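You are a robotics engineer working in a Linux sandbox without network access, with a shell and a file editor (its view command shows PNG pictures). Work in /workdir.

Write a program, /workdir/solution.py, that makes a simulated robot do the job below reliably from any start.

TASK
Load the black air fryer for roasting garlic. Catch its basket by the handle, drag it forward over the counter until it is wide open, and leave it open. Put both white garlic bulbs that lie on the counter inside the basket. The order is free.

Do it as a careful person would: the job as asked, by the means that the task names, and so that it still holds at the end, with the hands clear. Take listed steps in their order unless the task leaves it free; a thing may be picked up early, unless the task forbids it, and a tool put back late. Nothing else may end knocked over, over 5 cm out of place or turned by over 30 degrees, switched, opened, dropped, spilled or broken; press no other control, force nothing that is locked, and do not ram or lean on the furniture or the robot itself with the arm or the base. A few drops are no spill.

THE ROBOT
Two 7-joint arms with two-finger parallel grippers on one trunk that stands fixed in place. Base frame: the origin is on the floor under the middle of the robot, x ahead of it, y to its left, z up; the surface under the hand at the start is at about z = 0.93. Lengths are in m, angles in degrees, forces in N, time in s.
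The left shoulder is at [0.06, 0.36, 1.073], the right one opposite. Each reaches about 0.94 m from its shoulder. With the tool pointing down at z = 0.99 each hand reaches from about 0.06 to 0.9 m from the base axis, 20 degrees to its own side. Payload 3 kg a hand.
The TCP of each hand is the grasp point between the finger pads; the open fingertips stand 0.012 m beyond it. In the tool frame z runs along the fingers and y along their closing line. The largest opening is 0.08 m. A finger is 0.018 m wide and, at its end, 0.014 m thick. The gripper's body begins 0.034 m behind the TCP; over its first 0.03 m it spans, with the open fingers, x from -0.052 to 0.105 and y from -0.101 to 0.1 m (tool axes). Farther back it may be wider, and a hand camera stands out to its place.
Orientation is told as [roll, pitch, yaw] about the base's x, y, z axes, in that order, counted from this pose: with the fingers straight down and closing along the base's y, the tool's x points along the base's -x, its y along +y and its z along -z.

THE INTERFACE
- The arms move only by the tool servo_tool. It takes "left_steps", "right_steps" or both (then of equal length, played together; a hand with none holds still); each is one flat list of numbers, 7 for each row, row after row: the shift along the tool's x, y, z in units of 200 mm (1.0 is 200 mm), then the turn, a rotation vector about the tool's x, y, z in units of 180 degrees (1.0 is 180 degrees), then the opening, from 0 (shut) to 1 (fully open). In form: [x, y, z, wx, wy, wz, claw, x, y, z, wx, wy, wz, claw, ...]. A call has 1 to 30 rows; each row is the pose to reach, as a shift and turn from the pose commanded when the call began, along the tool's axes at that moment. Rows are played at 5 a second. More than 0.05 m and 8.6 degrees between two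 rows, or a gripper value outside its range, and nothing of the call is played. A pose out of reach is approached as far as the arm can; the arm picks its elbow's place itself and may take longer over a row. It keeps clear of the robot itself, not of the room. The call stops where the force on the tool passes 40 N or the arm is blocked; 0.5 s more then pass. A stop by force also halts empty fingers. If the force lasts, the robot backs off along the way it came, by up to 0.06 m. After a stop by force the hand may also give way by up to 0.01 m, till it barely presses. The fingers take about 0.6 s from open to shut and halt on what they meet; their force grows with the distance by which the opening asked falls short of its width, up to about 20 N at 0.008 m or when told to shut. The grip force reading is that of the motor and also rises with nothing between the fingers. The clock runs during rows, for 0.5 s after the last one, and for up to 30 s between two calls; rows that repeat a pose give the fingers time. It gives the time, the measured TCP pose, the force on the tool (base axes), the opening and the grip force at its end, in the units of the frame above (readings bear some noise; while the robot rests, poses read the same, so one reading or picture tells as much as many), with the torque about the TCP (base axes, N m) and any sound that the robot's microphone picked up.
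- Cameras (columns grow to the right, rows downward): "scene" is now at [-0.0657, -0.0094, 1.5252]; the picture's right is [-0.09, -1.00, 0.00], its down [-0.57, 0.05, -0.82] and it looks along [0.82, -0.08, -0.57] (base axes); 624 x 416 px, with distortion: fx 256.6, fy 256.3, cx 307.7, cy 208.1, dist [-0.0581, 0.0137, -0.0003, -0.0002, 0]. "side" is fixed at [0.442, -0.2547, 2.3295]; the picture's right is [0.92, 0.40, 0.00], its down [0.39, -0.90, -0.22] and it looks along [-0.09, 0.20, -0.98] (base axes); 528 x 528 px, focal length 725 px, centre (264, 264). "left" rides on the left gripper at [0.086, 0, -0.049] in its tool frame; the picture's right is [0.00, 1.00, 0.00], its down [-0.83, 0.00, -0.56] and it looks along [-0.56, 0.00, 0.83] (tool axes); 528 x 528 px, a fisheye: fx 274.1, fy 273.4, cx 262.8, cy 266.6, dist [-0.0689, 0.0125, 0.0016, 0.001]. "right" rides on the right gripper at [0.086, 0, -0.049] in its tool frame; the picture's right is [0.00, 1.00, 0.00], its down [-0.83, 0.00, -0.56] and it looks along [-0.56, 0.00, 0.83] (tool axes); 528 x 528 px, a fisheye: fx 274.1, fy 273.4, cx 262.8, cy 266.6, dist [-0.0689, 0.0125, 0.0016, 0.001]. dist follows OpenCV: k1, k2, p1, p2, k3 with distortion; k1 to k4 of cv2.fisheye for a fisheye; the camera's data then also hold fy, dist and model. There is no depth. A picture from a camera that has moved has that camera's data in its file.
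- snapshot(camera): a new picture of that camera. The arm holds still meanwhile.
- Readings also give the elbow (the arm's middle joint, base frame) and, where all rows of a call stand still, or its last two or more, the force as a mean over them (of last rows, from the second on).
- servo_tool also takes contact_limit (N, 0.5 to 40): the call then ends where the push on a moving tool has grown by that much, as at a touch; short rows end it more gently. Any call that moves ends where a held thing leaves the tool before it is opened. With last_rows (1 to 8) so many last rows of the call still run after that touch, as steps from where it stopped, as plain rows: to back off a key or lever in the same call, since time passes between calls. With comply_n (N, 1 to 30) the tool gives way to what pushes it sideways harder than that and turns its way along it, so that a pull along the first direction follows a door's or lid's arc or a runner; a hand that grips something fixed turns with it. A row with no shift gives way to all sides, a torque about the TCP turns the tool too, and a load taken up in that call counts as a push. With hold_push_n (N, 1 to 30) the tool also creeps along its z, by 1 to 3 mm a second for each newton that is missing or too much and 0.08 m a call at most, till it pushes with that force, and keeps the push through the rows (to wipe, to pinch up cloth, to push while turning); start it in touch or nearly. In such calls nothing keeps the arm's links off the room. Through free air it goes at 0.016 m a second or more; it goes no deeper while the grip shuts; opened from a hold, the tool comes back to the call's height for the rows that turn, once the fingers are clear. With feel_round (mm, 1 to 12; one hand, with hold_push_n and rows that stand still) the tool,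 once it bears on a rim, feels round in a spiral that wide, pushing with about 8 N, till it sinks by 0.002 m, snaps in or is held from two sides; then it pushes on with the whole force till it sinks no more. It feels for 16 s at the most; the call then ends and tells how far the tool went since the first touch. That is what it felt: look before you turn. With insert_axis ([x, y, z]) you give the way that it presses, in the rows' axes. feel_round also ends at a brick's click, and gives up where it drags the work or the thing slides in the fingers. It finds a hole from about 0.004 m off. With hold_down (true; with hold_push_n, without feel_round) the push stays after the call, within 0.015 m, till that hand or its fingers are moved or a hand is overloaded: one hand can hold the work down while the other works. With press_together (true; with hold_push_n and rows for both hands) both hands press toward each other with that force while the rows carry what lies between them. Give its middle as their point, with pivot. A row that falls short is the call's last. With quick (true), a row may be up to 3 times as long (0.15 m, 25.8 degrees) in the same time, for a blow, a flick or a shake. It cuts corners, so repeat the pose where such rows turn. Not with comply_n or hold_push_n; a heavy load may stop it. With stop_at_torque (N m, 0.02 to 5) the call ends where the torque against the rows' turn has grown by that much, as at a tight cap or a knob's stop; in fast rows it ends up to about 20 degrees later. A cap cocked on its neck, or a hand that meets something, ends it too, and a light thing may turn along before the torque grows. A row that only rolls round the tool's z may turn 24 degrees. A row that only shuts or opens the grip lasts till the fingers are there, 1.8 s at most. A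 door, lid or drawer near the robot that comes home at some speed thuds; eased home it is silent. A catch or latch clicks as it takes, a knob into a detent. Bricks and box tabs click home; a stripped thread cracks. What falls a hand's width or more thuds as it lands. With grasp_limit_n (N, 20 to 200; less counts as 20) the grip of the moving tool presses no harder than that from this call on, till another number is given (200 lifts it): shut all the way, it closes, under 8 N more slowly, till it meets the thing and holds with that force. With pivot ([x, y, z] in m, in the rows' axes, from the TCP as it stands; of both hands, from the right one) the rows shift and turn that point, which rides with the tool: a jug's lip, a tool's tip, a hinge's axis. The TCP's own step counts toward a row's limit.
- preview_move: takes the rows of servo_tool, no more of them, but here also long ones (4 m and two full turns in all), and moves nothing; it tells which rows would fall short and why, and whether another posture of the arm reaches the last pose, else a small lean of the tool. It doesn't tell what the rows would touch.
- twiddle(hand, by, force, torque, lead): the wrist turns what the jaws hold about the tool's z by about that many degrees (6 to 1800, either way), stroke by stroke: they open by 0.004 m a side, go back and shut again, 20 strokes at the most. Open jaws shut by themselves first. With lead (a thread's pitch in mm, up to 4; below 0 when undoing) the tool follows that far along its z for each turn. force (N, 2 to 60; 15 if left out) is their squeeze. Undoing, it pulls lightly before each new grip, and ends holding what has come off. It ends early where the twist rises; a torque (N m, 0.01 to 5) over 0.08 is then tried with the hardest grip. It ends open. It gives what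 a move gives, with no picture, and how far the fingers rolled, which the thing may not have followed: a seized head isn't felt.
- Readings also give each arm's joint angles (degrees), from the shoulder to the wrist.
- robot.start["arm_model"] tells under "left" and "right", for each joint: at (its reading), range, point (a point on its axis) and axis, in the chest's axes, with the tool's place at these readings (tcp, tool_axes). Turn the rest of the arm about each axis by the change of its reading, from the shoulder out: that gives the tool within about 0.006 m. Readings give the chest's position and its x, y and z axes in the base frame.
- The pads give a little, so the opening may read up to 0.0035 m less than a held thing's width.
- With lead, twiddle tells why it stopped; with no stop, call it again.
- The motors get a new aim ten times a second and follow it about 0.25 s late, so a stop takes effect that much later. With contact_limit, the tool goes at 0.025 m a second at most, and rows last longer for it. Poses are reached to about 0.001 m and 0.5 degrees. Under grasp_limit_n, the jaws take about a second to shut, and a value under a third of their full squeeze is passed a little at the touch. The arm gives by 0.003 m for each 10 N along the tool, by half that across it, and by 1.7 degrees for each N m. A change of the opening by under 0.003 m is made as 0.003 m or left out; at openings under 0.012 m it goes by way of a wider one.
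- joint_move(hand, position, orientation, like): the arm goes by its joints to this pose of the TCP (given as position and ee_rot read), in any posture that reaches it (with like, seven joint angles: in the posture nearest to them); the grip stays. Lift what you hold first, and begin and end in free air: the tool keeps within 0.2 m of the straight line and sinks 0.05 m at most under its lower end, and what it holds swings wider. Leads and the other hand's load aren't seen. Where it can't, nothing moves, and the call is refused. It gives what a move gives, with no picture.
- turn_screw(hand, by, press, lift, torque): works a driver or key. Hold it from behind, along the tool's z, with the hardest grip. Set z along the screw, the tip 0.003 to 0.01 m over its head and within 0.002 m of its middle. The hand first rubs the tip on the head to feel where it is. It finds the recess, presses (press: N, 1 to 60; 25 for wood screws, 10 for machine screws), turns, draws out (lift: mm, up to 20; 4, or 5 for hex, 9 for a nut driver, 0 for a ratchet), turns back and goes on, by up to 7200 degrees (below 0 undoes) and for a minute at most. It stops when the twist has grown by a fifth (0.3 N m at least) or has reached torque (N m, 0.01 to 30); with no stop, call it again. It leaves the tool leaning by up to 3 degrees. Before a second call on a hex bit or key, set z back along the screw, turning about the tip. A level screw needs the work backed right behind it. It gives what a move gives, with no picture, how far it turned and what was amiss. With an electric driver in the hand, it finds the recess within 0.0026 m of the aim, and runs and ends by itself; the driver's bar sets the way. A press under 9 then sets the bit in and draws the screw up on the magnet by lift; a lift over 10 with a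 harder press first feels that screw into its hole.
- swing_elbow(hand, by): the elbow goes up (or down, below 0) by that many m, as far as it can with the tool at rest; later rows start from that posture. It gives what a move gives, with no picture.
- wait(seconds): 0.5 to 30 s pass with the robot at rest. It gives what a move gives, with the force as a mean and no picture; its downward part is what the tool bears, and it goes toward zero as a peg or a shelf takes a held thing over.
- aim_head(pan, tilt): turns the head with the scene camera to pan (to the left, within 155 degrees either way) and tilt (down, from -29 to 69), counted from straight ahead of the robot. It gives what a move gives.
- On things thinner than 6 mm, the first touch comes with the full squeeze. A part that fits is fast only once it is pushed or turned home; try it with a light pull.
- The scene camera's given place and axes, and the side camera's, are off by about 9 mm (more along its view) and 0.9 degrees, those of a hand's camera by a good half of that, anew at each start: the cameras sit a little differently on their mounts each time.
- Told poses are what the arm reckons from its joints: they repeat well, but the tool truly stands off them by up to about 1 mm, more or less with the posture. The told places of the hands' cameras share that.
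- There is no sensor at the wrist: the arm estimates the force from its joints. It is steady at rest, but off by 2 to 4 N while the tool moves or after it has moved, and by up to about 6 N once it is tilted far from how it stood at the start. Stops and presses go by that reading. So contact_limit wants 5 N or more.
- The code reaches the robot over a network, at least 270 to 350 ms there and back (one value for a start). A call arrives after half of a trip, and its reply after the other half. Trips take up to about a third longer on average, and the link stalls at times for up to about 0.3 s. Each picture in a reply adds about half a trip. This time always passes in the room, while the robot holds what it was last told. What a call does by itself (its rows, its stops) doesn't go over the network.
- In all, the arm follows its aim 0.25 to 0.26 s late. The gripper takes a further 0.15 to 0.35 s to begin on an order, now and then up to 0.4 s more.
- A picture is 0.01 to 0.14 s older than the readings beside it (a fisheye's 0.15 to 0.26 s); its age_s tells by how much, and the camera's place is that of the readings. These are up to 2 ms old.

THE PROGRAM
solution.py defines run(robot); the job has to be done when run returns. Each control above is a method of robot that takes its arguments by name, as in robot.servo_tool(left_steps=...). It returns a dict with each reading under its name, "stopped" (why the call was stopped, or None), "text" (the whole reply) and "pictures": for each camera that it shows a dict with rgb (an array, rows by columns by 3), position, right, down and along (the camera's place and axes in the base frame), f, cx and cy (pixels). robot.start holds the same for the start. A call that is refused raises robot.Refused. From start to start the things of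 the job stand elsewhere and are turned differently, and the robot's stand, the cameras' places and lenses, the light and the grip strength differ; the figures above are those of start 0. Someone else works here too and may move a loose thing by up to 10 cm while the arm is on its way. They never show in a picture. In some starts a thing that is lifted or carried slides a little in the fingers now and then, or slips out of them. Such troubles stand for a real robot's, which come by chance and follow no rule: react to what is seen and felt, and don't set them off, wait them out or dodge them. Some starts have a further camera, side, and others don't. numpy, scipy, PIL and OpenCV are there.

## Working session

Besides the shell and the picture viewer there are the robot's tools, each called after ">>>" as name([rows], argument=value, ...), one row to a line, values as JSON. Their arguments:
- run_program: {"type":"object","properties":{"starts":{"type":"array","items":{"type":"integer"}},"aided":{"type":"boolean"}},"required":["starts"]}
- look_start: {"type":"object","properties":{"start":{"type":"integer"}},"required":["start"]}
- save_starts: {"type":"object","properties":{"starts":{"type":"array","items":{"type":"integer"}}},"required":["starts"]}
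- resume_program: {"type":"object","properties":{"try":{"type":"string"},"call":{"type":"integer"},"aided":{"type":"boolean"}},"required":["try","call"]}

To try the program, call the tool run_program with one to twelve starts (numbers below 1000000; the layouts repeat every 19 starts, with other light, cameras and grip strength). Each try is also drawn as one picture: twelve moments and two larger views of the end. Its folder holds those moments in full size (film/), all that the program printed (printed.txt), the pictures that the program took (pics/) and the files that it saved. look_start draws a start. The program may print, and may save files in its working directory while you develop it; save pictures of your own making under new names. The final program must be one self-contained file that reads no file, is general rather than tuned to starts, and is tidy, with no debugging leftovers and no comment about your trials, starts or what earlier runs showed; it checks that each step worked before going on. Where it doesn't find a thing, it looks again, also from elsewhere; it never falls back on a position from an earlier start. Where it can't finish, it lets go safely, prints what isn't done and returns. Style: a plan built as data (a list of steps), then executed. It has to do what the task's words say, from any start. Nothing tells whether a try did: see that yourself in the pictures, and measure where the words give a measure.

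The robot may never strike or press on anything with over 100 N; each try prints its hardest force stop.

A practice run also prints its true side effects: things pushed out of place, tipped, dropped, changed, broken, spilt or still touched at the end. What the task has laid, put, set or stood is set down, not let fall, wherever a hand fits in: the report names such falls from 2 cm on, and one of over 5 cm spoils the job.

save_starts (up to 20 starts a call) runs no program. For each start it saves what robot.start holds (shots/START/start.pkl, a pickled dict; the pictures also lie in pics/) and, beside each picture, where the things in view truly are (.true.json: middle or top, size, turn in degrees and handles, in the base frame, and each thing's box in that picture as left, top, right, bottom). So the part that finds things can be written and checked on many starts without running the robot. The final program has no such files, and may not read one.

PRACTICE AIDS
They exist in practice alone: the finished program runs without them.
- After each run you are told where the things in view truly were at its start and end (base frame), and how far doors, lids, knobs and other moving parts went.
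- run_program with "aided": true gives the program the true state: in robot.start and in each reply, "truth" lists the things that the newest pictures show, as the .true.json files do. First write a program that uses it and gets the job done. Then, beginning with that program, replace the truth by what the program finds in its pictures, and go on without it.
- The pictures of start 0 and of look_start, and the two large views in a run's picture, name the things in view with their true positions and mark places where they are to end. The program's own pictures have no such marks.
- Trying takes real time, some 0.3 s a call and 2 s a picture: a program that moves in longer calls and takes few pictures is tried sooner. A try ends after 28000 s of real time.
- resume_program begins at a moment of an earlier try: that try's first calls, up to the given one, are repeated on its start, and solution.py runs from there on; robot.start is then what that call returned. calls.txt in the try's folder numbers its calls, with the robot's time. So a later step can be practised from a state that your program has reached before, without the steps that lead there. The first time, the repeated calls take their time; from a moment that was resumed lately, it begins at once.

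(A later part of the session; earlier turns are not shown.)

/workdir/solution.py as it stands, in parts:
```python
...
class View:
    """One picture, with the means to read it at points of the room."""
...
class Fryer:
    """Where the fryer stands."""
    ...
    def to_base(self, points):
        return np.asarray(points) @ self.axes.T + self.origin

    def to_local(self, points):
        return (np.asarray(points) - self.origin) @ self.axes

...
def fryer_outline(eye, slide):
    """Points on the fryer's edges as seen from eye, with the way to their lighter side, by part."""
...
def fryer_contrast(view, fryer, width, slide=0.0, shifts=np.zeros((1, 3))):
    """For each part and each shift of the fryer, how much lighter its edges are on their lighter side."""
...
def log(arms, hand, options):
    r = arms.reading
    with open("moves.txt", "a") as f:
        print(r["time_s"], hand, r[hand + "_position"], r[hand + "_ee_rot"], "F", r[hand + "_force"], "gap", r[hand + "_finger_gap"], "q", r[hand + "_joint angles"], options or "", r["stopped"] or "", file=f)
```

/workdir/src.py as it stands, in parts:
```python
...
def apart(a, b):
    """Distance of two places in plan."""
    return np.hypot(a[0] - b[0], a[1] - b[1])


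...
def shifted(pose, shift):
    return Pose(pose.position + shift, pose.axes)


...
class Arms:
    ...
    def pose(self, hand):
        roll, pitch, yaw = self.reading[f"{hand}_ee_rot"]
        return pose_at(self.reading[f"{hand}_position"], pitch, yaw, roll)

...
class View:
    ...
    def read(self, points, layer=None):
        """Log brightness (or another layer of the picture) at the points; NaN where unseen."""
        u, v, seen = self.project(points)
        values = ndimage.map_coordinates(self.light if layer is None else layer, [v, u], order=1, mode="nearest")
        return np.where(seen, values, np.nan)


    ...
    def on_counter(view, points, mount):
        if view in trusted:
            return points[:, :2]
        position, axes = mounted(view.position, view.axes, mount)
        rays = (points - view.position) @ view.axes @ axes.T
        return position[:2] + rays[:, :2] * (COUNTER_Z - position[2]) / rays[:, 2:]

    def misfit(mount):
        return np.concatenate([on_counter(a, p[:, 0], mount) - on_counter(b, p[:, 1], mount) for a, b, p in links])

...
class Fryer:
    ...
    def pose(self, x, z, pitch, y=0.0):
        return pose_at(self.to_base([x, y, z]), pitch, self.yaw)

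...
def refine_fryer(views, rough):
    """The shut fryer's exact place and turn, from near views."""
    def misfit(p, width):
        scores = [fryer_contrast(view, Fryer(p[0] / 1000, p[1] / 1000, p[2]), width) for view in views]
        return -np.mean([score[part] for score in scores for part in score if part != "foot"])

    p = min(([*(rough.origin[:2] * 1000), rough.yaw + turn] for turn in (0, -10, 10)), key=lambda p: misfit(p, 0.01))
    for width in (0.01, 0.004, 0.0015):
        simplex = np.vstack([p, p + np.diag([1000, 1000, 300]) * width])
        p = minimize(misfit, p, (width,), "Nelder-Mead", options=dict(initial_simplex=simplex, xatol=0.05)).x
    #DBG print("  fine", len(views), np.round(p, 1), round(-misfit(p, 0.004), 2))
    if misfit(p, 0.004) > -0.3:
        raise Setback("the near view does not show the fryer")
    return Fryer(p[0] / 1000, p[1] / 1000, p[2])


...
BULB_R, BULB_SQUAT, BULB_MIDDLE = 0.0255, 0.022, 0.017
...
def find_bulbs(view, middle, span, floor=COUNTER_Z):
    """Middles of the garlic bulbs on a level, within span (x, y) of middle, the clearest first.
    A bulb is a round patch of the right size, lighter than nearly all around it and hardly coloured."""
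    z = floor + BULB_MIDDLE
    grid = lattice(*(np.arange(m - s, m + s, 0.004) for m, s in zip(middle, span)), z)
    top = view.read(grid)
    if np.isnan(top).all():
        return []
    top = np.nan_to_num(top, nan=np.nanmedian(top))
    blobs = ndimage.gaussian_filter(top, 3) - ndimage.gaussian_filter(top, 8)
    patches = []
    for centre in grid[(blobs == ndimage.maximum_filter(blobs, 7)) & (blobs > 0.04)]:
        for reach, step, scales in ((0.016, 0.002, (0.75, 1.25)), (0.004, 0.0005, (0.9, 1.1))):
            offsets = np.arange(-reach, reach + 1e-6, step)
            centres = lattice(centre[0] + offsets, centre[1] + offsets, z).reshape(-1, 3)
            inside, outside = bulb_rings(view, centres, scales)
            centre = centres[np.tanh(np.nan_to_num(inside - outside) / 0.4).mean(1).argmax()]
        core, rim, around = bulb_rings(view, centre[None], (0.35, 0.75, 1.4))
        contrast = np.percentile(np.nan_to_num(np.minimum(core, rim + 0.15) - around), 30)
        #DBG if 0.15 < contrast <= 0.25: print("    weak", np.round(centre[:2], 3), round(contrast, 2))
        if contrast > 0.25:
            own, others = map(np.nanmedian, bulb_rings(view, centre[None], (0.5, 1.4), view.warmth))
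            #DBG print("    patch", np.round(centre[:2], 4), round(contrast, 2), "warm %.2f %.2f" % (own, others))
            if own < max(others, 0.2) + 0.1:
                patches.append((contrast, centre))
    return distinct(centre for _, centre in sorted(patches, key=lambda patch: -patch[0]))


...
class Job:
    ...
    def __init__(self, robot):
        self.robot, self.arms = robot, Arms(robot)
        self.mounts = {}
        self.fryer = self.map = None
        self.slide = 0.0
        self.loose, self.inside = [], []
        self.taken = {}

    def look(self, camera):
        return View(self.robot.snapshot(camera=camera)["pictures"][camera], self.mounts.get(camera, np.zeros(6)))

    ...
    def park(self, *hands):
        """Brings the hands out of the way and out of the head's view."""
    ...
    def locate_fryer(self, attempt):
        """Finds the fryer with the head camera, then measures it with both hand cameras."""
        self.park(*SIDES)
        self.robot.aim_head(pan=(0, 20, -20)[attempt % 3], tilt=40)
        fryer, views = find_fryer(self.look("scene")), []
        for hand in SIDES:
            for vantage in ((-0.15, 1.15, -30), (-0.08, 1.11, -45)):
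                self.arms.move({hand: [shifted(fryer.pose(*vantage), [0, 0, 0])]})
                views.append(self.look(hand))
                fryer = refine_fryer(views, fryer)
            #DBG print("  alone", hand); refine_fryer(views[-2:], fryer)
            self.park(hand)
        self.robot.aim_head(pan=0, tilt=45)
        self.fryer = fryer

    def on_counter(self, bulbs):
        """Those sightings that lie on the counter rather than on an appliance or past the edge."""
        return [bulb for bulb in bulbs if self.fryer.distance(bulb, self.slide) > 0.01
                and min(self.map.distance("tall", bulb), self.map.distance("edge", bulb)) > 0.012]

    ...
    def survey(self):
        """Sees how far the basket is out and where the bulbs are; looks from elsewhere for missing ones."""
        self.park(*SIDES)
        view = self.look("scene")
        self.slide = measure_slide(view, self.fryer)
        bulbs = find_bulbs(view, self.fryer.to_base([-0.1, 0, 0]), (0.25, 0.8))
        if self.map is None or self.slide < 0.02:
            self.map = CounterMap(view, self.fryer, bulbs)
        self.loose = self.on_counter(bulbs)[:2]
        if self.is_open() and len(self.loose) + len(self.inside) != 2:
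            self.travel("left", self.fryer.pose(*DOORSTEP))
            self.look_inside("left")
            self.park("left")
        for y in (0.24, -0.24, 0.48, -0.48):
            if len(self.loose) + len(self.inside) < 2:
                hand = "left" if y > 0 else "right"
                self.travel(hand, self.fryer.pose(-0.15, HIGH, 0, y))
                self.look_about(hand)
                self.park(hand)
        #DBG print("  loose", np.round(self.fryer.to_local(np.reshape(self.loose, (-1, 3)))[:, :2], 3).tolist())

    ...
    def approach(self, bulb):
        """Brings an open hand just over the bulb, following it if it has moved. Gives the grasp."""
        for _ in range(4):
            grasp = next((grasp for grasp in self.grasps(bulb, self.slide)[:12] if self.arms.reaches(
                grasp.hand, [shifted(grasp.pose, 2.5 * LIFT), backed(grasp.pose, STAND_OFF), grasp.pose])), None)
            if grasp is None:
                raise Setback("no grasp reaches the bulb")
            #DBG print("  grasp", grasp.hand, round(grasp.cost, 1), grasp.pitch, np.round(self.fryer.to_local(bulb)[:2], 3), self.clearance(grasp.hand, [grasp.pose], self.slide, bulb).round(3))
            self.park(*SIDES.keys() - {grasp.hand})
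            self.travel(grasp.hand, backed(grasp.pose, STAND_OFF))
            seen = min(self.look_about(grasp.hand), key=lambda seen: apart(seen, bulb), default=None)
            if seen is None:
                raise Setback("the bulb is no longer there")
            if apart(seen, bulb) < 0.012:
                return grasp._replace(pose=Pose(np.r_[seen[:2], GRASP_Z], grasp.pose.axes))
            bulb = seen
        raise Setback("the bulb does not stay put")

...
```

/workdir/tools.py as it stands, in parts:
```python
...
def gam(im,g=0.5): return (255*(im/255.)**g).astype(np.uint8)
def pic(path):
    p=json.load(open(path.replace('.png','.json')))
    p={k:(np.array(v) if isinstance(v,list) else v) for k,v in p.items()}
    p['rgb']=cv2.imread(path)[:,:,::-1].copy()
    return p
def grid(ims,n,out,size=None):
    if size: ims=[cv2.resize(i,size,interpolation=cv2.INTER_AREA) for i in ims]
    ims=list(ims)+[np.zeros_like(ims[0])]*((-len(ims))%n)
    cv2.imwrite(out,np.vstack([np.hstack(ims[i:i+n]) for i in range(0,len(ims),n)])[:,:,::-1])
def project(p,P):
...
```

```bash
                if self.arms.play({hand: way[1:len(WAY_IN)]}, 0.004, contact_limit=10):
                    self.arms.touch(hand, way[len(WAY_IN):])
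                    self.check_hold(hand)
                    self.arms.grip(hand, 0.075)
                    if not self.inside:
                        for gap, stroke in SHOVES:
                            self.arms.grip(hand, gap)
                            self.arms.creep(hand, poses(stroke))
                    return
                self.check_hold(hand)
            finally:
                height = self.arms.pose(hand).position[2]
                self.arms.move({hand: [pose for pose in way[:0:-1] if pose.position[2] > height + 0.003] + way[:1]}, 0.006)
        raise Setback("the hand does not get into the basket")

    def slide_basket(self, goal):
        """Catches the basket by its handle and moves it along its runners to an end stop."""
        hand = "right" if self.fryer.origin[1] > -0.02 else "left"
        handle = self.fryer.pose(-self.slide, HANDLE_Z, -35)
        outward = -self.fryer.axes[:, 0]
        clear_of_handle = 0.03 * outward + [0, 0, 0.045]
        self.travel(hand, shifted(handle, 2 * clear_of_handle))
        self.look_about(hand)
        if goal > self.slide and any(self.fryer.distance(bulb, goal) < BULB_R + 0.005 for bulb in self.loose):
            raise Setback("a bulb lies in the basket's way")
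        self.arms.creep(hand, [shifted(handle, clear_of_handle), handle])
        try:
            if abs(self.arms.grip(hand, 0) - HANDLE_WIDTH) > 0.008:
                raise Setback("the fingers missed the handle")
            end, way = shifted(handle, (goal - self.slide) * outward), np.sign(goal - self.slide) * outward
            if abs(goal - self.slide) > 0.02:
                self.arms.play({hand: [shifted(end, -0.015 * way)]}, 0.01, comply_n=8)
            here = self.arms.pose(hand)
            self.arms.touch(hand, [shifted(here, ((end.position - here.position) @ way + 0.012) * way)])
        finally:
            self.arms.grip(hand, FULL_GAP)
            here = self.arms.pose(hand)
            self.slide += (here.position - handle.position) @ outward
            self.arms.move({hand: [shifted(here, clear_of_handle), shifted(here, clear_of_handle + LIFT)]}, 0.015)

    def clear_way(self, attempt):
        """Sets aside a bulb that is in the basket's way, after shutting the basket if it hinders that."""
        bulb = min(filter(self.in_the_way, self.loose), key=lambda bulb: self.grasp_cost(bulb, self.slide))
        if self.slide > 0.02 and self.grasp_cost(bulb, self.slide) == np.inf:
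            return self.slide_basket(0.0)
        grasp = self.approach(bulb)
        if self.in_the_way(grasp.pose.position):
            self.take(grasp)
            self.set_on_counter(grasp.hand, self.free_spot(grasp))

    def open_basket(self, attempt):
        self.slide_basket(TRAVEL)

    def load_bulb(self, attempt):
        if not self.loose:
            raise Setback("no bulb is to be seen on the counter")
        grasp = self.approach(min(self.loose, key=lambda bulb: self.grasp_cost(bulb, self.slide)))
        self.take(grasp)
        self.travel(grasp.hand, self.fryer.pose(*DOORSTEP))
        self.check_hold(grasp.hand)
        self.set_in_basket(grasp.hand)
        self.look_inside(grasp.hand)

    def let_go(self):
        """Empties the hands: a bulb that is still held goes back to where it was taken."""
        for hand in SIDES:
            if self.arms.holds(hand):
                self.set_on_counter(hand, self.taken[hand])
            elif self.arms.claw[hand] < 1:
                self.arms.grip(hand, FULL_GAP)


Step = namedtuple("Step", "goal reached act tries")
PLAN = [
    Step("the cameras are calibrated", lambda job: job.mounts, Job.calibrate, 3),
    Step("the fryer is found", lambda job: job.fryer, Job.locate_fryer, 3),
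    Step("no bulb is in the basket's way", lambda job: not any(map(job.in_the_way, job.loose)), Job.clear_way, 10),
    Step("the basket is wide open", Job.is_open, Job.open_basket, 6),
    Step("one bulb is in the basket", lambda job: len(job.inside) >= 1, Job.load_bulb, 6),
    Step("both bulbs are in the basket", lambda job: len(job.inside) >= 2, Job.load_bulb, 6),
    Step("the hands are clear", lambda job: all(map(job.parked, SIDES)), lambda job, _: job.park(*SIDES), 3),
]


def run(robot):
    """Works on the first step of the plan whose goal doesn't hold, and looks at the result, until all hold."""
    job, attempts = Job(robot), Counter()

    def guarded(action, *arguments):
        try:
            action(*arguments)
        except (Setback, robot.Refused) as setback:
            print(f"Setback: {setback}")

    while step := next((step for step in PLAN if not step.reached(job)), None):
        if attempts[step.goal] == step.tries:
            print("Not done:", "; ".join(step.goal for step in PLAN if not step.reached(job)))
            return
        #DBG print("STEP", step.goal, job.arms.reading["time_s"])
        guarded(step.act, job, attempts[step.goal])
        attempts[step.goal] += 1
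        guarded(job.let_go)
        if job.fryer:
            guarded(job.survey)
    print("Done: the basket is open, with both bulbs inside.")
#DBG 
#DBG 
#DBG def log(arms, hand, options):
#DBG     r = arms.reading
#DBG     with open("moves.txt", "a") as f:
#DBG         print(r["time_s"], hand, r[hand + "_position"], r[hand + "_ee_rot"], "F", r[hand + "_force"], "gap", r[hand + "_finger_gap"], "q", r[hand + "_joint angles"], options or "", r["stopped"] or "", file=f)
E
cat > build.sh <<'E'
#!/bin/sh
cd /workdir
if [ "$1" = final ]; then grep -v '#DBG' src.py > solution.py; else sed 's/#DBG //' src.py > solution.py; fi
python3 -c "import ast;ast.parse(open('/workdir/solution.py').read())"
E
chmod +x build.sh; ./build.sh
cat > t_v.py <<'E'
from tools import *
from solution import *
np.set_printoptions(suppress=True,precision=3,legacy='1.25',linewidth=200)
ims=[]
for f in sorted(glob.glob('runs/006*/data2.pkl')):
    D=pickle.load(open(f,'rb')); H=D['H']; S=View(D['scene']['pic'])
    T=[View(D[f'cal_{h}{k}']['pic'],D['mount'][h]) for h in('left','right') for k in range(2)]
    m=fit_mount([S],lattice(np.arange(.26,.64,.002),np.arange(-.55,.55,.002),COUNTER_Z),T)
    S=View(D['scene']['pic'],m); find_fryer(S); F=Fryer(H[0],H[1],0); measure_slide(S,F)
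    b=find_bulbs(S,F.to_base([-.1,0,0]),(.25,.8))
    M=CounterMap(S,F,b); ims.append(cv2.imread('map.png'))
grid(ims,4,'v/a.png')
E
python3 t_v.py
```

```text
  mount [18, 66, 108, 75] 216 [  0.4  14.5  13.4 -11.    7.7  -6. ]
  rough [0.535 0.    0.   ] 1.18 0.52
  slide 0.011
    patch [ 0.316 -0.204] 0.53 warm 0.13 0.25
    patch [0.373 0.694] 0.25 warm 0.79 0.66
    weak [ 0.391 -0.59 ] 0.25
    patch [0.411 0.172] 0.66 warm 0.12 0.22
    patch [ 0.406 -0.82 ] 0.25 warm 0.08 0.09
    patch [ 0.538 -0.818] 0.35 warm 0.11 0.10
    patch [ 0.583 -0.758] 0.25 warm 0.11 0.13
    patch [0.68  0.804] 0.39 warm 0.04 0.14
    patch [0.702 0.002] 0.58 warm 0.06 -0.03
  mount [229, 302, 247, 336] 850 [ -1.4  -0.2 -17.    0.1 -10.8 -15.2]
  rough [0.585 0.1   0.   ] 0.92 0.44
  slide 0.009
    patch [ 0.374 -0.299] 0.47 warm 0.07 0.19
    patch [0.42  0.787] 0.27 warm 0.70 0.62
    weak [ 0.438 -0.472] 0.19
    weak [ 0.458 -0.72 ] 0.23
    patch [0.485 0.244] 0.77 warm 0.07 0.19
    weak [0.593 0.36 ] 0.16
    patch [0.592 0.822] 0.27 warm 0.02 0.11
    weak [ 0.632 -0.659] 0.24
    patch [0.744 0.122] 0.56 warm -0.02 -0.09
  mount [221, 297, 237, 308] 887 [ -3.6  -0.7  -0.2 -13.7 -13.    1.6]
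  rough [0.585 0.1   0.   ] 0.97 0.41
  slide 0.009
    patch [0.387 0.309] 0.71 warm 0.14 0.23
    patch [0.42  0.792] 0.26 warm 0.77 0.62
    weak [ 0.445 -0.212] 0.22
    weak [ 0.464 -0.715] 0.22
    patch [0.493 0.52 ] 0.86 warm 0.17 0.23
    weak [0.507 0.671] 0.16
    weak [0.59  0.816] 0.21
    weak [ 0.637 -0.66 ] 0.2
    weak [ 0.67  -0.352] 0.15
    patch [0.746 0.122] 0.54 warm 0.03 -0.03
    weak [0.752 0.277] 0.18
  mount [275, 277, 308, 353] 1071 [  3.   -3.   -6.3 -11.4  -5.3   1.5]
  rough [0.535 0.05  0.   ] 1.16 0.57
  slide 0.009
    patch [0.333 0.198] 0.8 warm 0.06 0.17
    patch [0.345 0.09 ] 0.72 warm 0.07 0.18
    weak [ 0.395 -0.378] 0.17
    patch [ 0.41  -0.765] 0.33 warm 0.02 0.03
    weak [0.458 0.622] 0.16
    weak [ 0.542 -0.763] 0.23
    weak [0.538 0.555] 0.15
    weak [ 0.597 -0.716] 0.2
    weak [0.6   0.866] 0.18
    weak [ 0.648 -0.76 ] 0.19
    patch [0.642 0.762] 0.35 warm -0.06 0.18
    patch [0.691 0.064] 0.38 warm 0.04 -0.07
```

View /workdir/v/a.png

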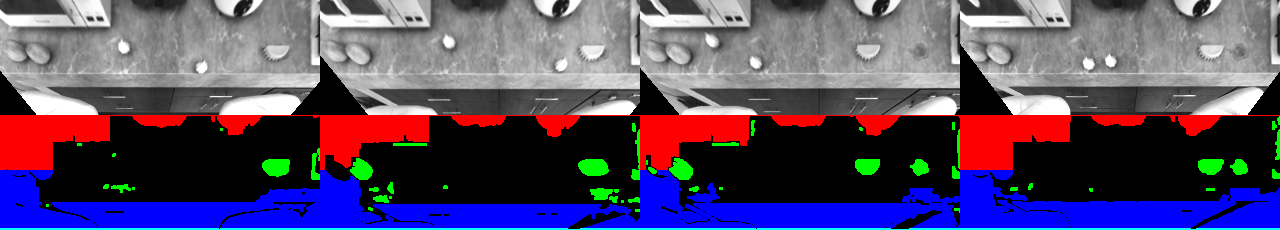

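```bash
cd /workdir && ls && wc -l src.py solution.py && grep -n "class CounterMap" -A 26 src.py | cut -c1-150
```

```text
build.sh
lib0.py
map.png
model.py
opt1.py
opt2.py
pics
runs
shots
solution.py
src.py
start0
t_cal.py
t_fry.py
t_v.py
tools.py
v
vis.py
  816 src.py
  816 solution.py
 1632 total
382:class CounterMap:
383-    """What takes up the counter round the fryer: tall things at the back, low loose things, and its edge."""
384-    CELL, CORNER, LOW_TOP = 0.005, np.array([-0.45, -0.8]), COUNTER_Z + 0.045
385-
386-    def __init__(self, view, fryer, bulbs):
387-        self.fryer = fryer
388-        local = lattice(np.arange(self.CORNER[0], 0.12, self.CELL), np.arange(self.CORNER[1], 0.8, self.CELL), COUNTER_Z)
389-        grid = fryer.to_base(local)
390-        strip = (local[:, 0, 0] > -0.2) & (local[:, 0, 0] < -0.05)
391-        odd = np.zeros(grid.shape[:2], bool)
392-        for layer, least, most in ((view.light, -0.7, 0.25), (view.warmth, -0.12, 0.14)):
393-            top = ndimage.median_filter(np.nan_to_num(view.read(grid, layer), nan=-9), 3)
394-            top -= ndimage.median_filter(np.median(top[strip], 0), 121, mode="reflect")
395-            odd |= (top < least) | (top > most)
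396-        for bulb in bulbs:
397-            ray = (bulb - view.position) / np.linalg.norm(bulb - view.position)
398-            odd &= np.linalg.norm(np.cross(grid - bulb, ray), axis=-1) > 1.5 * BULB_R
399-        labels, _ = ndimage.label(ndimage.binary_opening(np.pad(odd, 2, "edge"), np.ones((3, 3)))[2:-2, 2:-2])
400-        beyond_edge = np.isin(labels, labels[0]) & (labels > 0) & (local[..., 0] < -0.15)
401-        tall = np.maximum.accumulate(np.isin(labels, labels[-1]) & (labels > 0) & ~beyond_edge, 0)
402-        tall[-1] = beyond_edge[0] = True
403-        masks = {"tall": tall, "low": (labels > 0) & ~tall & ~beyond_edge | beyond_edge & (local[..., 0] < -0.44), "edge": beyond_edge}
404-        self.fields = {kind: ndimage.distance_transform_edt(~mask) * self.CELL for kind, mask in masks.items()}
405-        #DBG cv2.imwrite("map.png", np.vstack([np.repeat((np.nan_to_num(np.exp(view.read(grid))) * 1.3).clip(0, 255)[::-1, ::-1, None], 3, 2), np.
406-
407-    def distance(self, kind, points):
408-        """How far the points are, in plan, from the nearest thing of that kind."""
```

```bash
cd /workdir && python3 - <<'E'
s=open('src.py').read()
a=s.index('        strip = (local[:, 0, 0] > -0.2)'); b=s.index('        self.fields = {kind')
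s=s[:a]+'''        light, warmth = (ndimage.median_filter(np.nan_to_num(view.read(grid, layer)), 3)
                         for layer in (view.light, view.warmth))
        x, y = local[..., 0], local[..., 1]
        strip = (x > -0.2) & (x < -0.05) & (np.abs(y) < 0.55)
        warmth -= np.median(warmth[strip])
        bare = strip & (np.abs(warmth) < 0.05)
        light -= np.polyval(np.polyfit(y[bare], light[bare], 2), y.clip(-0.55, 0.55))
        odd = (light < -0.7) | (light - warmth > 0.3) | (warmth < -0.12) | (warmth > 0.16)
        for bulb in bulbs:
            ray = (bulb - view.position) / np.linalg.norm(bulb - view.position)
            odd &= np.linalg.norm(np.cross(grid - bulb, ray), axis=-1) > 1.6 * BULB_R
        odd = cv2.morphologyEx(odd.astype(np.uint8), cv2.MORPH_OPEN, np.ones((3, 3)))
        labels, _ = ndimage.label(cv2.morphologyEx(odd, cv2.MORPH_CLOSE, np.ones((5, 5))))
        things = (labels > 0) & (np.bincount(labels.ravel())[labels] > 40)
        edge = things & np.isin(labels, labels[0]) & (x < -0.15)
        tall = np.maximum.accumulate(things & np.isin(labels, labels[-1]) & (x > -0.12), 0)
        low = things & ~tall & (x > -0.24)
        tall[-1] = edge[0] = low[0] = True
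        masks = {"tall": tall, "low": low, "edge": edge}
'''+s[b:]
s=s.replace('''        self.taken = {}
''','''        self.taken, self.dismissed = {}, []
''')
s=s.replace('''(0.25, 0.8))
        if self.map is None''','''(0.2, 0.68))
        if self.map is None''')
s=s.replace('''        self.loose = self.on_counter(bulbs)[:2]
''','''        self.loose = [bulb for bulb in self.on_counter(bulbs)
                      if all(apart(bulb, place) > BULB_R for place in self.dismissed)][:2]
''')
s=s.replace('''            if seen is None:
                raise''','''            if seen is None:
                self.dismissed.append(bulb)
                raise''')
s=s.replace("if contrast > 0.25:","if contrast > 0.28:").replace("0.15 < contrast <= 0.25","0.2 < contrast <= 0.28")
s=s.replace("[shifted(fryer.pose(*vantage), [0, 0, 0])]","[fryer.pose(*vantage)]")
open('src.py','w').write(s)
E
./build.sh; sed -i 's/(.25,.8))/(.2,.68))/' t_v.py; python3 t_v.py | grep -c .; python3 - <<'E'
import cv2; a=cv2.imread('/workdir/v/a.png'); import numpy as np; cv2.imwrite('/workdir/v/a.png',cv2.resize(np.vstack([a[:,:640],a[:,640:]]),None,fx=1.6,fy=1.6))
E
```

```text
25
```

View /workdir/v/a.png

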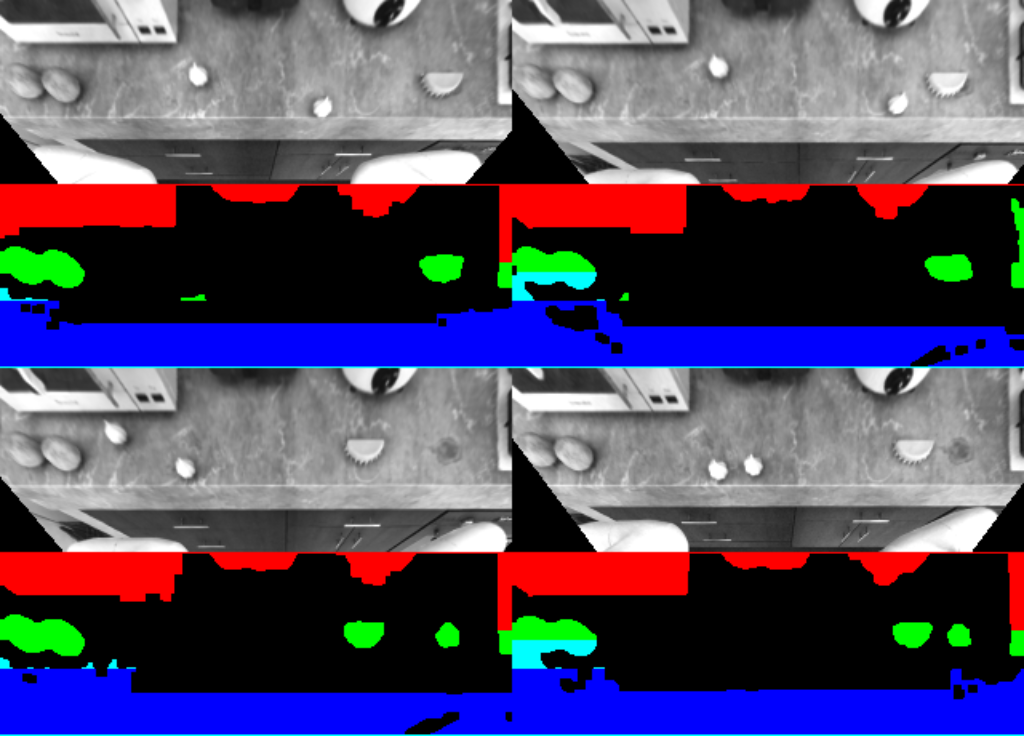

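```bash
cd /workdir && sed -i 's/low = things \& ~tall \& (x > -0.24)/low = things \& ~tall \& (x > -0.22)/; s/self.map.distance("edge", bulb)) > 0.012\]/self.map.distance("edge", bulb)) > 0.005]/' src.py && ./build.sh
```

```text
(no output)
```

>>> run_program(starts=[0])

```text
start 0: the program ran to its end; ended at 219 s after 89 calls; force stops 0; side effects: none; picture: runs/008_start0/film.png
truly, at the start (base frame, m): air fryer basket middle [0.617, 0.05, 1.018], slid to 0.0 (shut 0.0, open 0.195); garlic bulb middle [0.38, 0.289, 0.957], turned 109.0 degrees; garlic bulb middle [0.396, -0.314, 0.957], turned -4.0 degrees; air fryer temperature dial middle [0.548, 0.095, 1.16], turned to 0.0 degrees (shut 0.0, open 270.0); rice cooker lid middle [0.633, -0.33, 1.145], turned -90.0 degrees; microwave time dial middle [0.453, 0.342, 1.087], turned to -0.0 degrees (shut 0.0, open 330.0); air fryer timer dial middle [0.548, 0.005, 1.16], turned to 0.0 degrees (shut 0.0, open 270.0); rice cooker middle [0.633, -0.33, 1.025], turned -90.0 degrees; rice cooker heat dial middle [0.503, -0.33, 0.982], turned to 210.0 degrees (shut 210.0, open 0.0); microwave start button middle [0.462, 0.319, 0.979], slid to -0.0 (shut 0.0, open 0.002); microwave stop button middle [0.462, 0.363, 0.979], slid to -0.0 (shut 0.0, open 0.002); rice cooker plug middle [0.888, -0.18, 1.13], turned -90.0 degrees; rice cooker cord middle [0.826, -0.216, 0.972]; empanada middle [0.385, -0.45, 0.941], turned 90.0 degrees; microwave door middle [0.478, 0.586, 1.081], turned to 0.0 degrees (shut 0.0, open 100.0); air fryer cord middle [0.852, 0.229, 1.021]
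truly, at the end (base frame, m): air fryer basket middle [0.617, 0.05, 1.018], slid to 0.0 (shut 0.0, open 0.195); garlic bulb middle [0.38, 0.289, 0.957], turned 109.0 degrees; garlic bulb middle [0.396, -0.314, 0.957], turned -4.0 degrees; microwave time dial middle [0.453, 0.342, 1.087], turned to -0.0 degrees (shut 0.0, open 330.0); microwave door middle [0.478, 0.586, 1.081], turned to 0.0 degrees (shut 0.0, open 100.0); empanada middle [0.385, -0.45, 0.941], turned 90.0 degrees; microwave stop button middle [0.462, 0.363, 0.979], slid to -0.0 (shut 0.0, open 0.002); microwave start button middle [0.462, 0.319, 0.979], slid to -0.0 (shut 0.0, open 0.002); bread roll middle [0.33, 0.63, 0.953]; rice cooker heat dial middle [0.503, -0.33, 0.982], turned to 210.0 degrees (shut 210.0, open 0.0); rice cooker lid middle [0.633, -0.33, 1.145], turned -90.0 degrees; bread roll middle [0.34, 0.74, 0.953]; rice cooker middle [0.633, -0.33, 1.025], turned -90.0 degrees; air fryer temperature dial middle [0.548, 0.095, 1.16], turned to 0.0 degrees (shut 0.0, open 270.0); microwave turntable middle [0.658, 0.577, 0.978], turned to 0.0 degrees (shut 0.0, open 90.0)
truly, parts that move: air fryer basket slides from 0 (shut) to 195 (open) mm: 0 at the start, 0 to 0 on the way, 0 at the end; air fryer temperature dial turns from 0 (shut) to 270 (open) degrees: 0 at the start, 0 to 0 on the way, 0 at the end; microwave time dial turns from 0 (shut) to 330 (open) degrees: -0 at the start, -0 to -0 on the way, -0 at the end; air fryer timer dial turns from 0 (shut) to 270 (open) degrees: 0 at the start, 0 to 0 on the way, 0 at the end; rice cooker heat dial turns from 210 (shut) to 0 (open) degrees: 210 at the start, 210 to 210 on the way, 210 at the end; microwave start button slides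 from 0 (shut) to 2 (open) mm: -0 at the start, -0 to -0 on the way, -0 at the end; microwave stop button slides from 0 (shut) to 2 (open) mm: -0 at the start, -0 to -0 on the way, -0 at the end; microwave door turns from 0 (shut) to 100 (open) degrees: 0 at the start, 0 to 0 on the way, 0 at the end
e+02  5.140e+01 -4.000e-01] 0.67
  alone left
  fine 2 [ 4.909e+02  5.130e+01 -4.000e-01] 0.67
  fine 3 [ 4.903e+02  5.060e+01 -2.000e-01] 0.67
  fine 4 [484.9  40.7   9.8] 0.39
  alone right
  fine 2 [ 4.891e+02  5.020e+01 -1.000e-01] 0.63
  slide 0.035
    patch [ 0.3809 -0.4693] 0.31 warm 0.52 0.26
    patch [0.3784 0.2902] 0.75 warm 0.08 0.18
    patch [ 0.3939 -0.3153] 0.64 warm 0.09 0.19
    weak [0.488 0.555] 0.27
  loose [[-0.063, 0.264], [-0.15, -0.335]]
STEP the basket is wide open 61.9
Setback: the fingers missed the handle
  slide 0.034
    patch [ 0.3794 -0.4643] 0.33 warm 0.51 0.31
    patch [0.3779 0.2902] 0.75 warm 0.08 0.19
    patch [ 0.3939 -0.3153] 0.62 warm 0.09 0.19
    patch [0.4879 0.5557] 0.28 warm 0.02 0.11
    weak [0.488 0.604] 0.22
  loose [[-0.063, 0.264], [-0.15, -0.335]]
STEP the basket is wide open 88.9
Setback: the fingers missed the handle
  slide 0.034
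    patch [ 0.3809 -0.4693] 0.31 warm 0.52 0.26
    patch [0.3779 0.2902] 0.75 warm 0.08 0.19
    patch [ 0.3939 -0.3153] 0.63 warm 0.09 0.19
    patch [0.4879 0.5552] 0.29 warm 0.01 0.10
  loose [[-0.063, 0.264], [-0.15, -0.335]]
STEP the basket is wide open 115.4
Setback: the fingers missed the handle
  slide 0.034
    patch [ 0.3784 -0.4643] 0.31 warm 0.52 0.31
    patch [0.3784 0.2902] 0.75 warm 0.08 0.19
    patch [ 0.3939 -0.3153] 0.62 warm 0.09 0.19
    patch [0.4879 0.5552] 0.29 warm 0.02 0.10
    weak [0.488 0.604] 0.21
  loose [[-0.063, 0.264], [-0.15, -0.335]]
STEP the basket is wide open 141.5
Setback: the fingers missed the handle
  slide 0.035
    patch [0.3779 0.2902] 0.75 warm 0.08 0.19
    patch [ 0.3934 -0.3153] 0.65 warm 0.10 0.19
    weak [0.488 0.555] 0.28
  loose [[-0.063, 0.264], [-0.151, -0.335]]
STEP the basket is wide open 167.0
Setback: the fingers missed the handle
  slide 0.034
    patch [ 0.3784 -0.4643] 0.31 warm 0.52 0.31
    patch [0.3784 0.2902] 0.74 warm 0.08 0.18
    patch [ 0.3939 -0.3153] 0.65 warm 0.09 0.19
    weak [0.488 0.556] 0.27
    weak [0.488 0.602] 0.21
  loose [[-0.063, 0.264], [-0.15, -0.335]]
STEP the basket is wide open 192.9
Setback: the fingers missed the handle
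  slide 0.034
    patch [ 0.3804 -0.4683] 0.31 warm 0.53 0.27
    patch [0.3779 0.2902] 0.75 warm 0.08 0.19
    patch [ 0.3939 -0.3153] 0.64 warm 0.10 0.19
    patch [0.4879 0.5552] 0.28 warm 0.01 0.09
    weak [0.488 0.605] 0.21
  loose [[-0.063, 0.264], [-0.15, -0.335]]
Not done: the basket is wide open; one bulb is in the basket; both bulbs are in the basket
```

```bash
cd /workdir; ls runs/008_start0 runs/008_start0/pics | head -40 | tr '\n' ' '; head -14 runs/008_start0/printed.txt; cat > off.py <<'E'
from tools import *
import re,importlib,sys
from solution import *
np.set_printoptions(suppress=True,precision=3,legacy='1.25',linewidth=200)
def rundata(d):
    t=open(d+'/printed.txt').read()
    try: t+=open(d+'/log.txt').read()
    except: pass
    m=[np.array(x.split(),float)/1000 for x in re.findall(r'mount \[.*?\] \d+ \[(.*?)\]',t)][-3:]
    M=dict(zip(('left','right','scene'),m))
    fs=sorted(glob.glob(d+'/pics/*.png'))
    return [(f.split('/')[-1][:-4],View(pic(f),M.get(f[:-4].split('_')[-1],np.zeros(6)))) for f in fs if 'side' not in f]
E
cat > t_v.py <<'E'
from off import *
V=rundata('runs/008_start0'); print([n for n,v in V][:20])
F=Fryer(.492,.05,0); ims=[]
for n,v in [x for x in V if 'scene' not in x[0]][-10:-6]:
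    im=gam(v.picture['rgb'],.6).copy()
    for k,(P,o) in fryer_outline(F.to_local(v.position),0).items():
        u,w,s=v.project(F.to_base(P))
        for a,b,c in zip(u,w,s): cv2.circle(im,(int(round(a)),int(round(b))),1,(0,255,0) if c else (255,0,0),-1)
    ims.append(im[100:470])
    print(n,[{k:round(float(x[0]),2) for k,x in fryer_contrast(v,F,w).items()} for w in(.01,.0015)])
grid(ims,2,'v/a.png')
E
python3 t_v.py
```

```text
runs/008_start0: calls.txt film film.png map.png moves.txt pics printed.txt solution.py  runs/008_start0/pics: 000_left.json 000_left.png 000_right.json 000_right.png 000_scene.json 000_scene.png 000_side.json 000_side.png 005_scene.json 005_scene.png 007_left.json 007_left.png 008_right.json 008_right.png 011_left.json 011_left.png 012_right.json 012_right.png 014_left.json 014_left.png 015_right.json 015_right.png 021_scene.json 021_scene.png 023_left.json 023_left.png 026_left.json 026_left.png 031_right.json STEP the cameras are calibrated 0.0
  mount [174, 212, 208] 574 [-3.4 -3.4 -6.2 -3.2  1.6 -5.9]
  mount [187, 196, 205] 569 [ 4.1  1.5 -4.1  4.9  5.1  1.8]
  mount [217, 244, 239, 269] 831 [ 4.1  2.2 -2.8 16.  -9.9 -1. ]
STEP the fryer is found 21.7
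  rough [0.49 0.05 0.  ] 1.13 0.56
  fine 1 [ 4.896e+02  5.100e+01 -3.000e-01] 0.7
  fine 2 [ 4.909e+02  5.140e+01 -4.000e-01] 0.67
  alone left
  fine 2 [ 4.909e+02  5.130e+01 -4.000e-01] 0.67
  fine 3 [ 4.903e+02  5.060e+01 -2.000e-01] 0.67
  fine 4 [484.9  40.7   9.8] 0.39
  alone right
  fine 2 [ 4.891e+02  5.020e+01 -1.000e-01] 0.63
['000_left', '000_right', '000_scene', '005_scene', '007_left', '008_right', '011_left', '012_right', '014_left', '015_right', '021_scene', '023_left', '026_left', '031_right', '033_right', '037_scene', '041_right', '051_scene', '055_right', '065_scene']
023_left [{'left edge': 0.39, 'left dial': 0.92, 'right edge': 0.55, 'right dial': 0.86, 'foot': 0.57}, {'left edge': 0.4, 'left dial': 0.83, 'right edge': 0.46, 'right dial': 0.59, 'foot': 0.07}]
026_left [{'left edge': 0.24, 'left dial': 0.68, 'right edge': 0.62, 'right dial': 0.9, 'foot': 0.51}, {'left edge': 0.35, 'left dial': 0.61, 'right edge': 0.46, 'right dial': 0.94, 'foot': 0.2}]
031_right [{'left edge': 0.45, 'left dial': 0.91, 'right edge': 0.47, 'right dial': 0.87, 'foot': 0.58}, {'left edge': 0.41, 'left dial': 0.76, 'right edge': 0.32, 'right dial': 0.49, 'foot': 0.05}]
033_right [{'left edge': 0.19, 'left dial': 0.67, 'right edge': 0.55, 'right dial': 0.74, 'foot': 0.43}, {'left edge': 0.3, 'left dial': 0.68, 'right edge': 0.31, 'right dial': 0.9, 'foot': 0.29}]
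```

View /workdir/v/a.png

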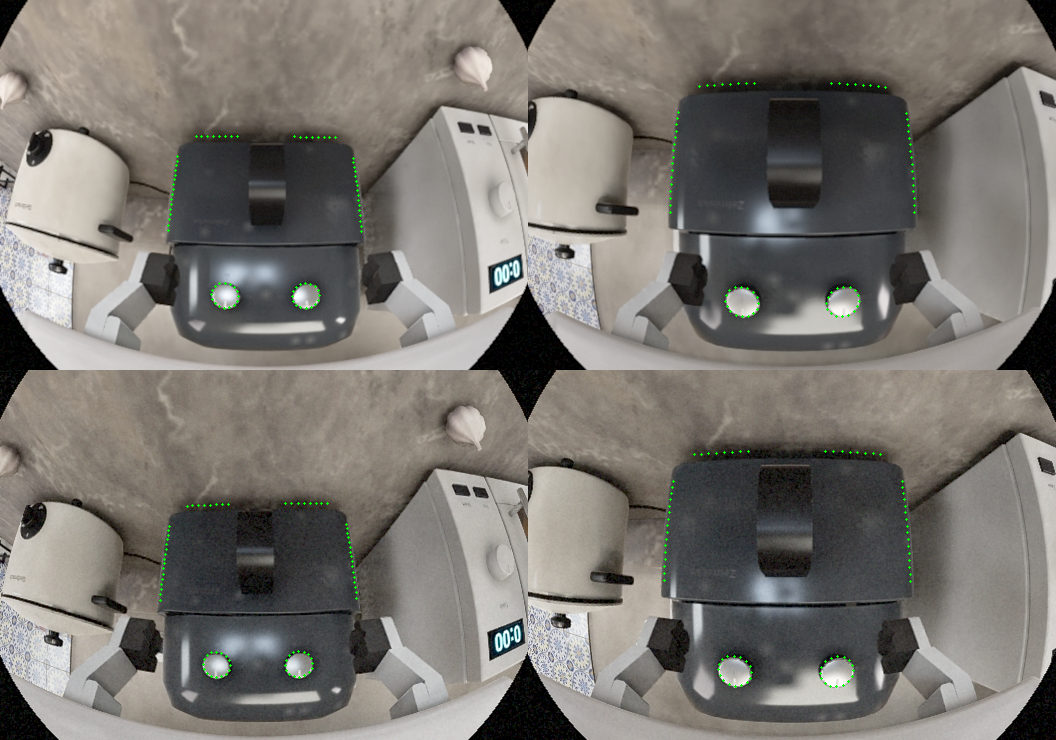

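```bash
cd /workdir && python3 - <<'E'
s=open('src.py').read()
a=s.index('    p = min(([*(rough.origin'); b=s.index('    #DBG print("  fine"')
s=s[:a]+'''    def settle(p):
        for width in (0.006, 0.003, 0.0015):
            simplex = np.vstack([p, p + np.diag([1000, 1000, 200]) * width])
            p = minimize(misfit, p, (width,), "Nelder-Mead", options=dict(initial_simplex=simplex, xatol=0.05)).x
        return p

    p = min((settle([*(rough.origin[:2] * 1000), rough.yaw + turn]) for turn in (0, -8, 8)),
            key=lambda p: misfit(p, 0.002))
'''+s[b:]
s=s.replace("if misfit(p, 0.004) > -0.3:","if misfit(p, 0.004) > -0.35:")
s=s.replace('''                views.append(self.look(hand))
                fryer = refine_fryer(views, fryer)
''','''                views.append(self.look(hand))
''').replace('''            #DBG print("  alone", hand); refine_fryer(views[-2:], fryer)
            self.park(hand)
''','''                if len(views) == 1:
                    fryer = refine_fryer(views, fryer)
            #DBG print("  alone", hand); refine_fryer(views[-2:], fryer)
            self.park(hand)
''').replace("        self.fryer = fryer\n\n    def on_counter","        self.fryer = refine_fryer(views, fryer)\n\n    def on_counter")
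s=s.replace("#DBG print(","#DBG dbg(").replace('; print(','; dbg(').replace(': print("',': dbg("')
s+='''#DBG 
#DBG 
#DBG def dbg(*a):
#DBG     with open("log.txt", "a") as f, np.printoptions(suppress=True, legacy="1.25"):
#DBG         print(*a, file=f)
'''
s=s.replace('''            print(f"Setback: {setback}")
''','''            print(f"Setback: {setback}")
            #DBG dbg("SETBACK", setback, job.arms.reading["time_s"])
''')
open('src.py','w').write(s)
E
./build.sh; cat > t_v.py <<'E'
from off import *
import solution,time; solution.dbg=print
V=rundata('runs/008_start0'); W=[v for n,v in V if n[:3] in('023','026','031','033')]
t=time.time(); F=refine_fryer(W,Fryer(.485,.045,0)); print(time.time()-t)
for d in ((.012,0),(-.012,.008),(0,-.008)): refine_fryer(W[:1],Fryer(.492+d[0],.05+d[1],0))
E
python3 t_v.py
```

```text
  fine 4 [489.9  50.7  -0.3] 0.65
2.292088270187378
  fine 1 [489.5  51.   -0.3] 0.7
  fine 1 [489.6  51.   -0.3] 0.7
  fine 1 [489.6  51.   -0.3] 0.7
```

>>> run_program(starts=[0])

```text
start 0: the program ran to its end; ended at 253 s after 98 calls; force stops 0; side effects: none; picture: runs/009_start0/film.png
truly, at the start (base frame, m): air fryer basket middle [0.617, 0.05, 1.018], slid to 0.0 (shut 0.0, open 0.195); garlic bulb middle [0.38, 0.289, 0.957], turned 109.0 degrees; garlic bulb middle [0.396, -0.314, 0.957], turned -4.0 degrees; air fryer temperature dial middle [0.548, 0.095, 1.16], turned to 0.0 degrees (shut 0.0, open 270.0); rice cooker lid middle [0.633, -0.33, 1.145], turned -90.0 degrees; microwave time dial middle [0.453, 0.342, 1.087], turned to -0.0 degrees (shut 0.0, open 330.0); air fryer timer dial middle [0.548, 0.005, 1.16], turned to 0.0 degrees (shut 0.0, open 270.0); rice cooker middle [0.633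, -0.33, 1.025], turned -90.0 degrees; rice cooker heat dial middle [0.503, -0.33, 0.982], turned to 210.0 degrees (shut 210.0, open 0.0); microwave start button middle [0.462, 0.319, 0.979], slid to -0.0 (shut 0.0, open 0.002); microwave stop button middle [0.462, 0.363, 0.979], slid to -0.0 (shut 0.0, open 0.002); rice cooker plug middle [0.888, -0.18, 1.13], turned -90.0 degrees; rice cooker cord middle [0.826, -0.216, 0.972]; empanada middle [0.385, -0.45, 0.941], turned 90.0 degrees; microwave door middle [0.478, 0.586, 1.081], turned to 0.0 degrees (shut 0.0, open 100.0); air fryer cord middle [0.852, 0.229, 1.021]
truly, at the end (base frame, m): air fryer basket middle [0.423, 0.05, 1.018], slid to 0.1949 (shut 0.0, open 0.195); garlic bulb middle [0.511, 0.051, 0.989], turned 67.0 degrees; air fryer basket inside top [0.5, 0.05, 0.962], turned -90.0 degrees; garlic bulb middle [0.569, 0.051, 0.989], turned 22.0 degrees; microwave time dial middle [0.453, 0.342, 1.087], turned to -0.0 degrees (shut 0.0, open 330.0); microwave door middle [0.478, 0.586, 1.081], turned to 0.0 degrees (shut 0.0, open 100.0); empanada middle [0.385, -0.45, 0.941], turned 90.0 degrees; microwave stop button middle [0.462, 0.363, 0.979], slid to -0.0 (shut 0.0, open 0.002); microwave start button middle [0.462, 0.319, 0.979], slid to -0.0 (shut 0.0, open 0.002); bread roll middle [0.33, 0.63, 0.953]; rice cooker heat dial middle [0.503, -0.33, 0.982], turned to 210.0 degrees (shut 210.0, open 0.0); rice cooker lid middle [0.633, -0.33, 1.145], turned -90.0 degrees; bread roll middle [0.34, 0.74, 0.953]; rice cooker middle [0.633, -0.33, 1.025], turned -90.0 degrees; air fryer temperature dial middle [0.548, 0.095, 1.16], turned to 0.0 degrees (shut 0.0, open 270.0)
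truly, parts that move: air fryer basket slides from 0 (shut) to 195 (open) mm: 0 at the start, 0 to 195 on the way, 194.9 at the end; air fryer temperature dial turns from 0 (shut) to 270 (open) degrees: 0 at the start, 0 to 0 on the way, 0 at the end; microwave time dial turns from 0 (shut) to 330 (open) degrees: -0 at the start, -0 to -0 on the way, -0 at the end; air fryer timer dial turns from 0 (shut) to 270 (open) degrees: 0 at the start, 0 to 0 on the way, 0 at the end; rice cooker heat dial turns from 210 (shut) to 0 (open) degrees: 210 at the start, 210 to 210 on the way, 210 at the end; microwave start button slides from 0 (shut) to 2 (open) mm: -0 at the start, -0 to -0 on the way, -0 at the end; microwave stop button slides from 0 (shut) to 2 (open) mm: -0 at the start, -0 to -0 on the way, -0 at the end; microwave door turns from 0 (shut) to 100 (open) degrees: 0 at the start, 0 to 0 on the way, 0 at the end
Done: the basket is open, with both bulbs inside.
```

```bash
cd /workdir; d=$(ls -d runs/* | tail -1); grep -v "weak\|patch\|mount" $d/log.txt | cut -c1-200
```

```text
STEP the cameras are calibrated 0.0
STEP the fryer is found 21.6
  rough [0.485 0.05  0.   ] 1.04 0.59
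  fine 1 [490.1  50.4  -0.4] 0.7
  alone left
  fine 2 [490.7  50.6  -0.4] 0.67
  alone right
  fine 2 [489.2  50.   -0.2] 0.66
  fine 4 [490.   50.3  -0.3] 0.66
  slide 0.007
  loose [[-0.113, 0.24], [-0.094, -0.366]]
STEP the basket is wide open 62.9
  slide 0.188
  loose [[-0.114, 0.239], [-0.094, -0.366]]
STEP one bulb is in the basket 100.6
  grasp right 0.1 -15 [-0.094 -0.366] [[0.127 0.078 0.015]]
  inside [[0.079, 0.0009, 0.979]]
  slide 0.187
  loose [[-0.113, 0.239]]
STEP both bulbs are in the basket 184.0
  grasp left 0.7 0 [-0.113  0.239] [[0.026 0.054 0.215]]
  inside [[0.02, 0.0006, 0.979], [0.082, 0.0014, 0.979]]
  slide 0.187
  loose []
```

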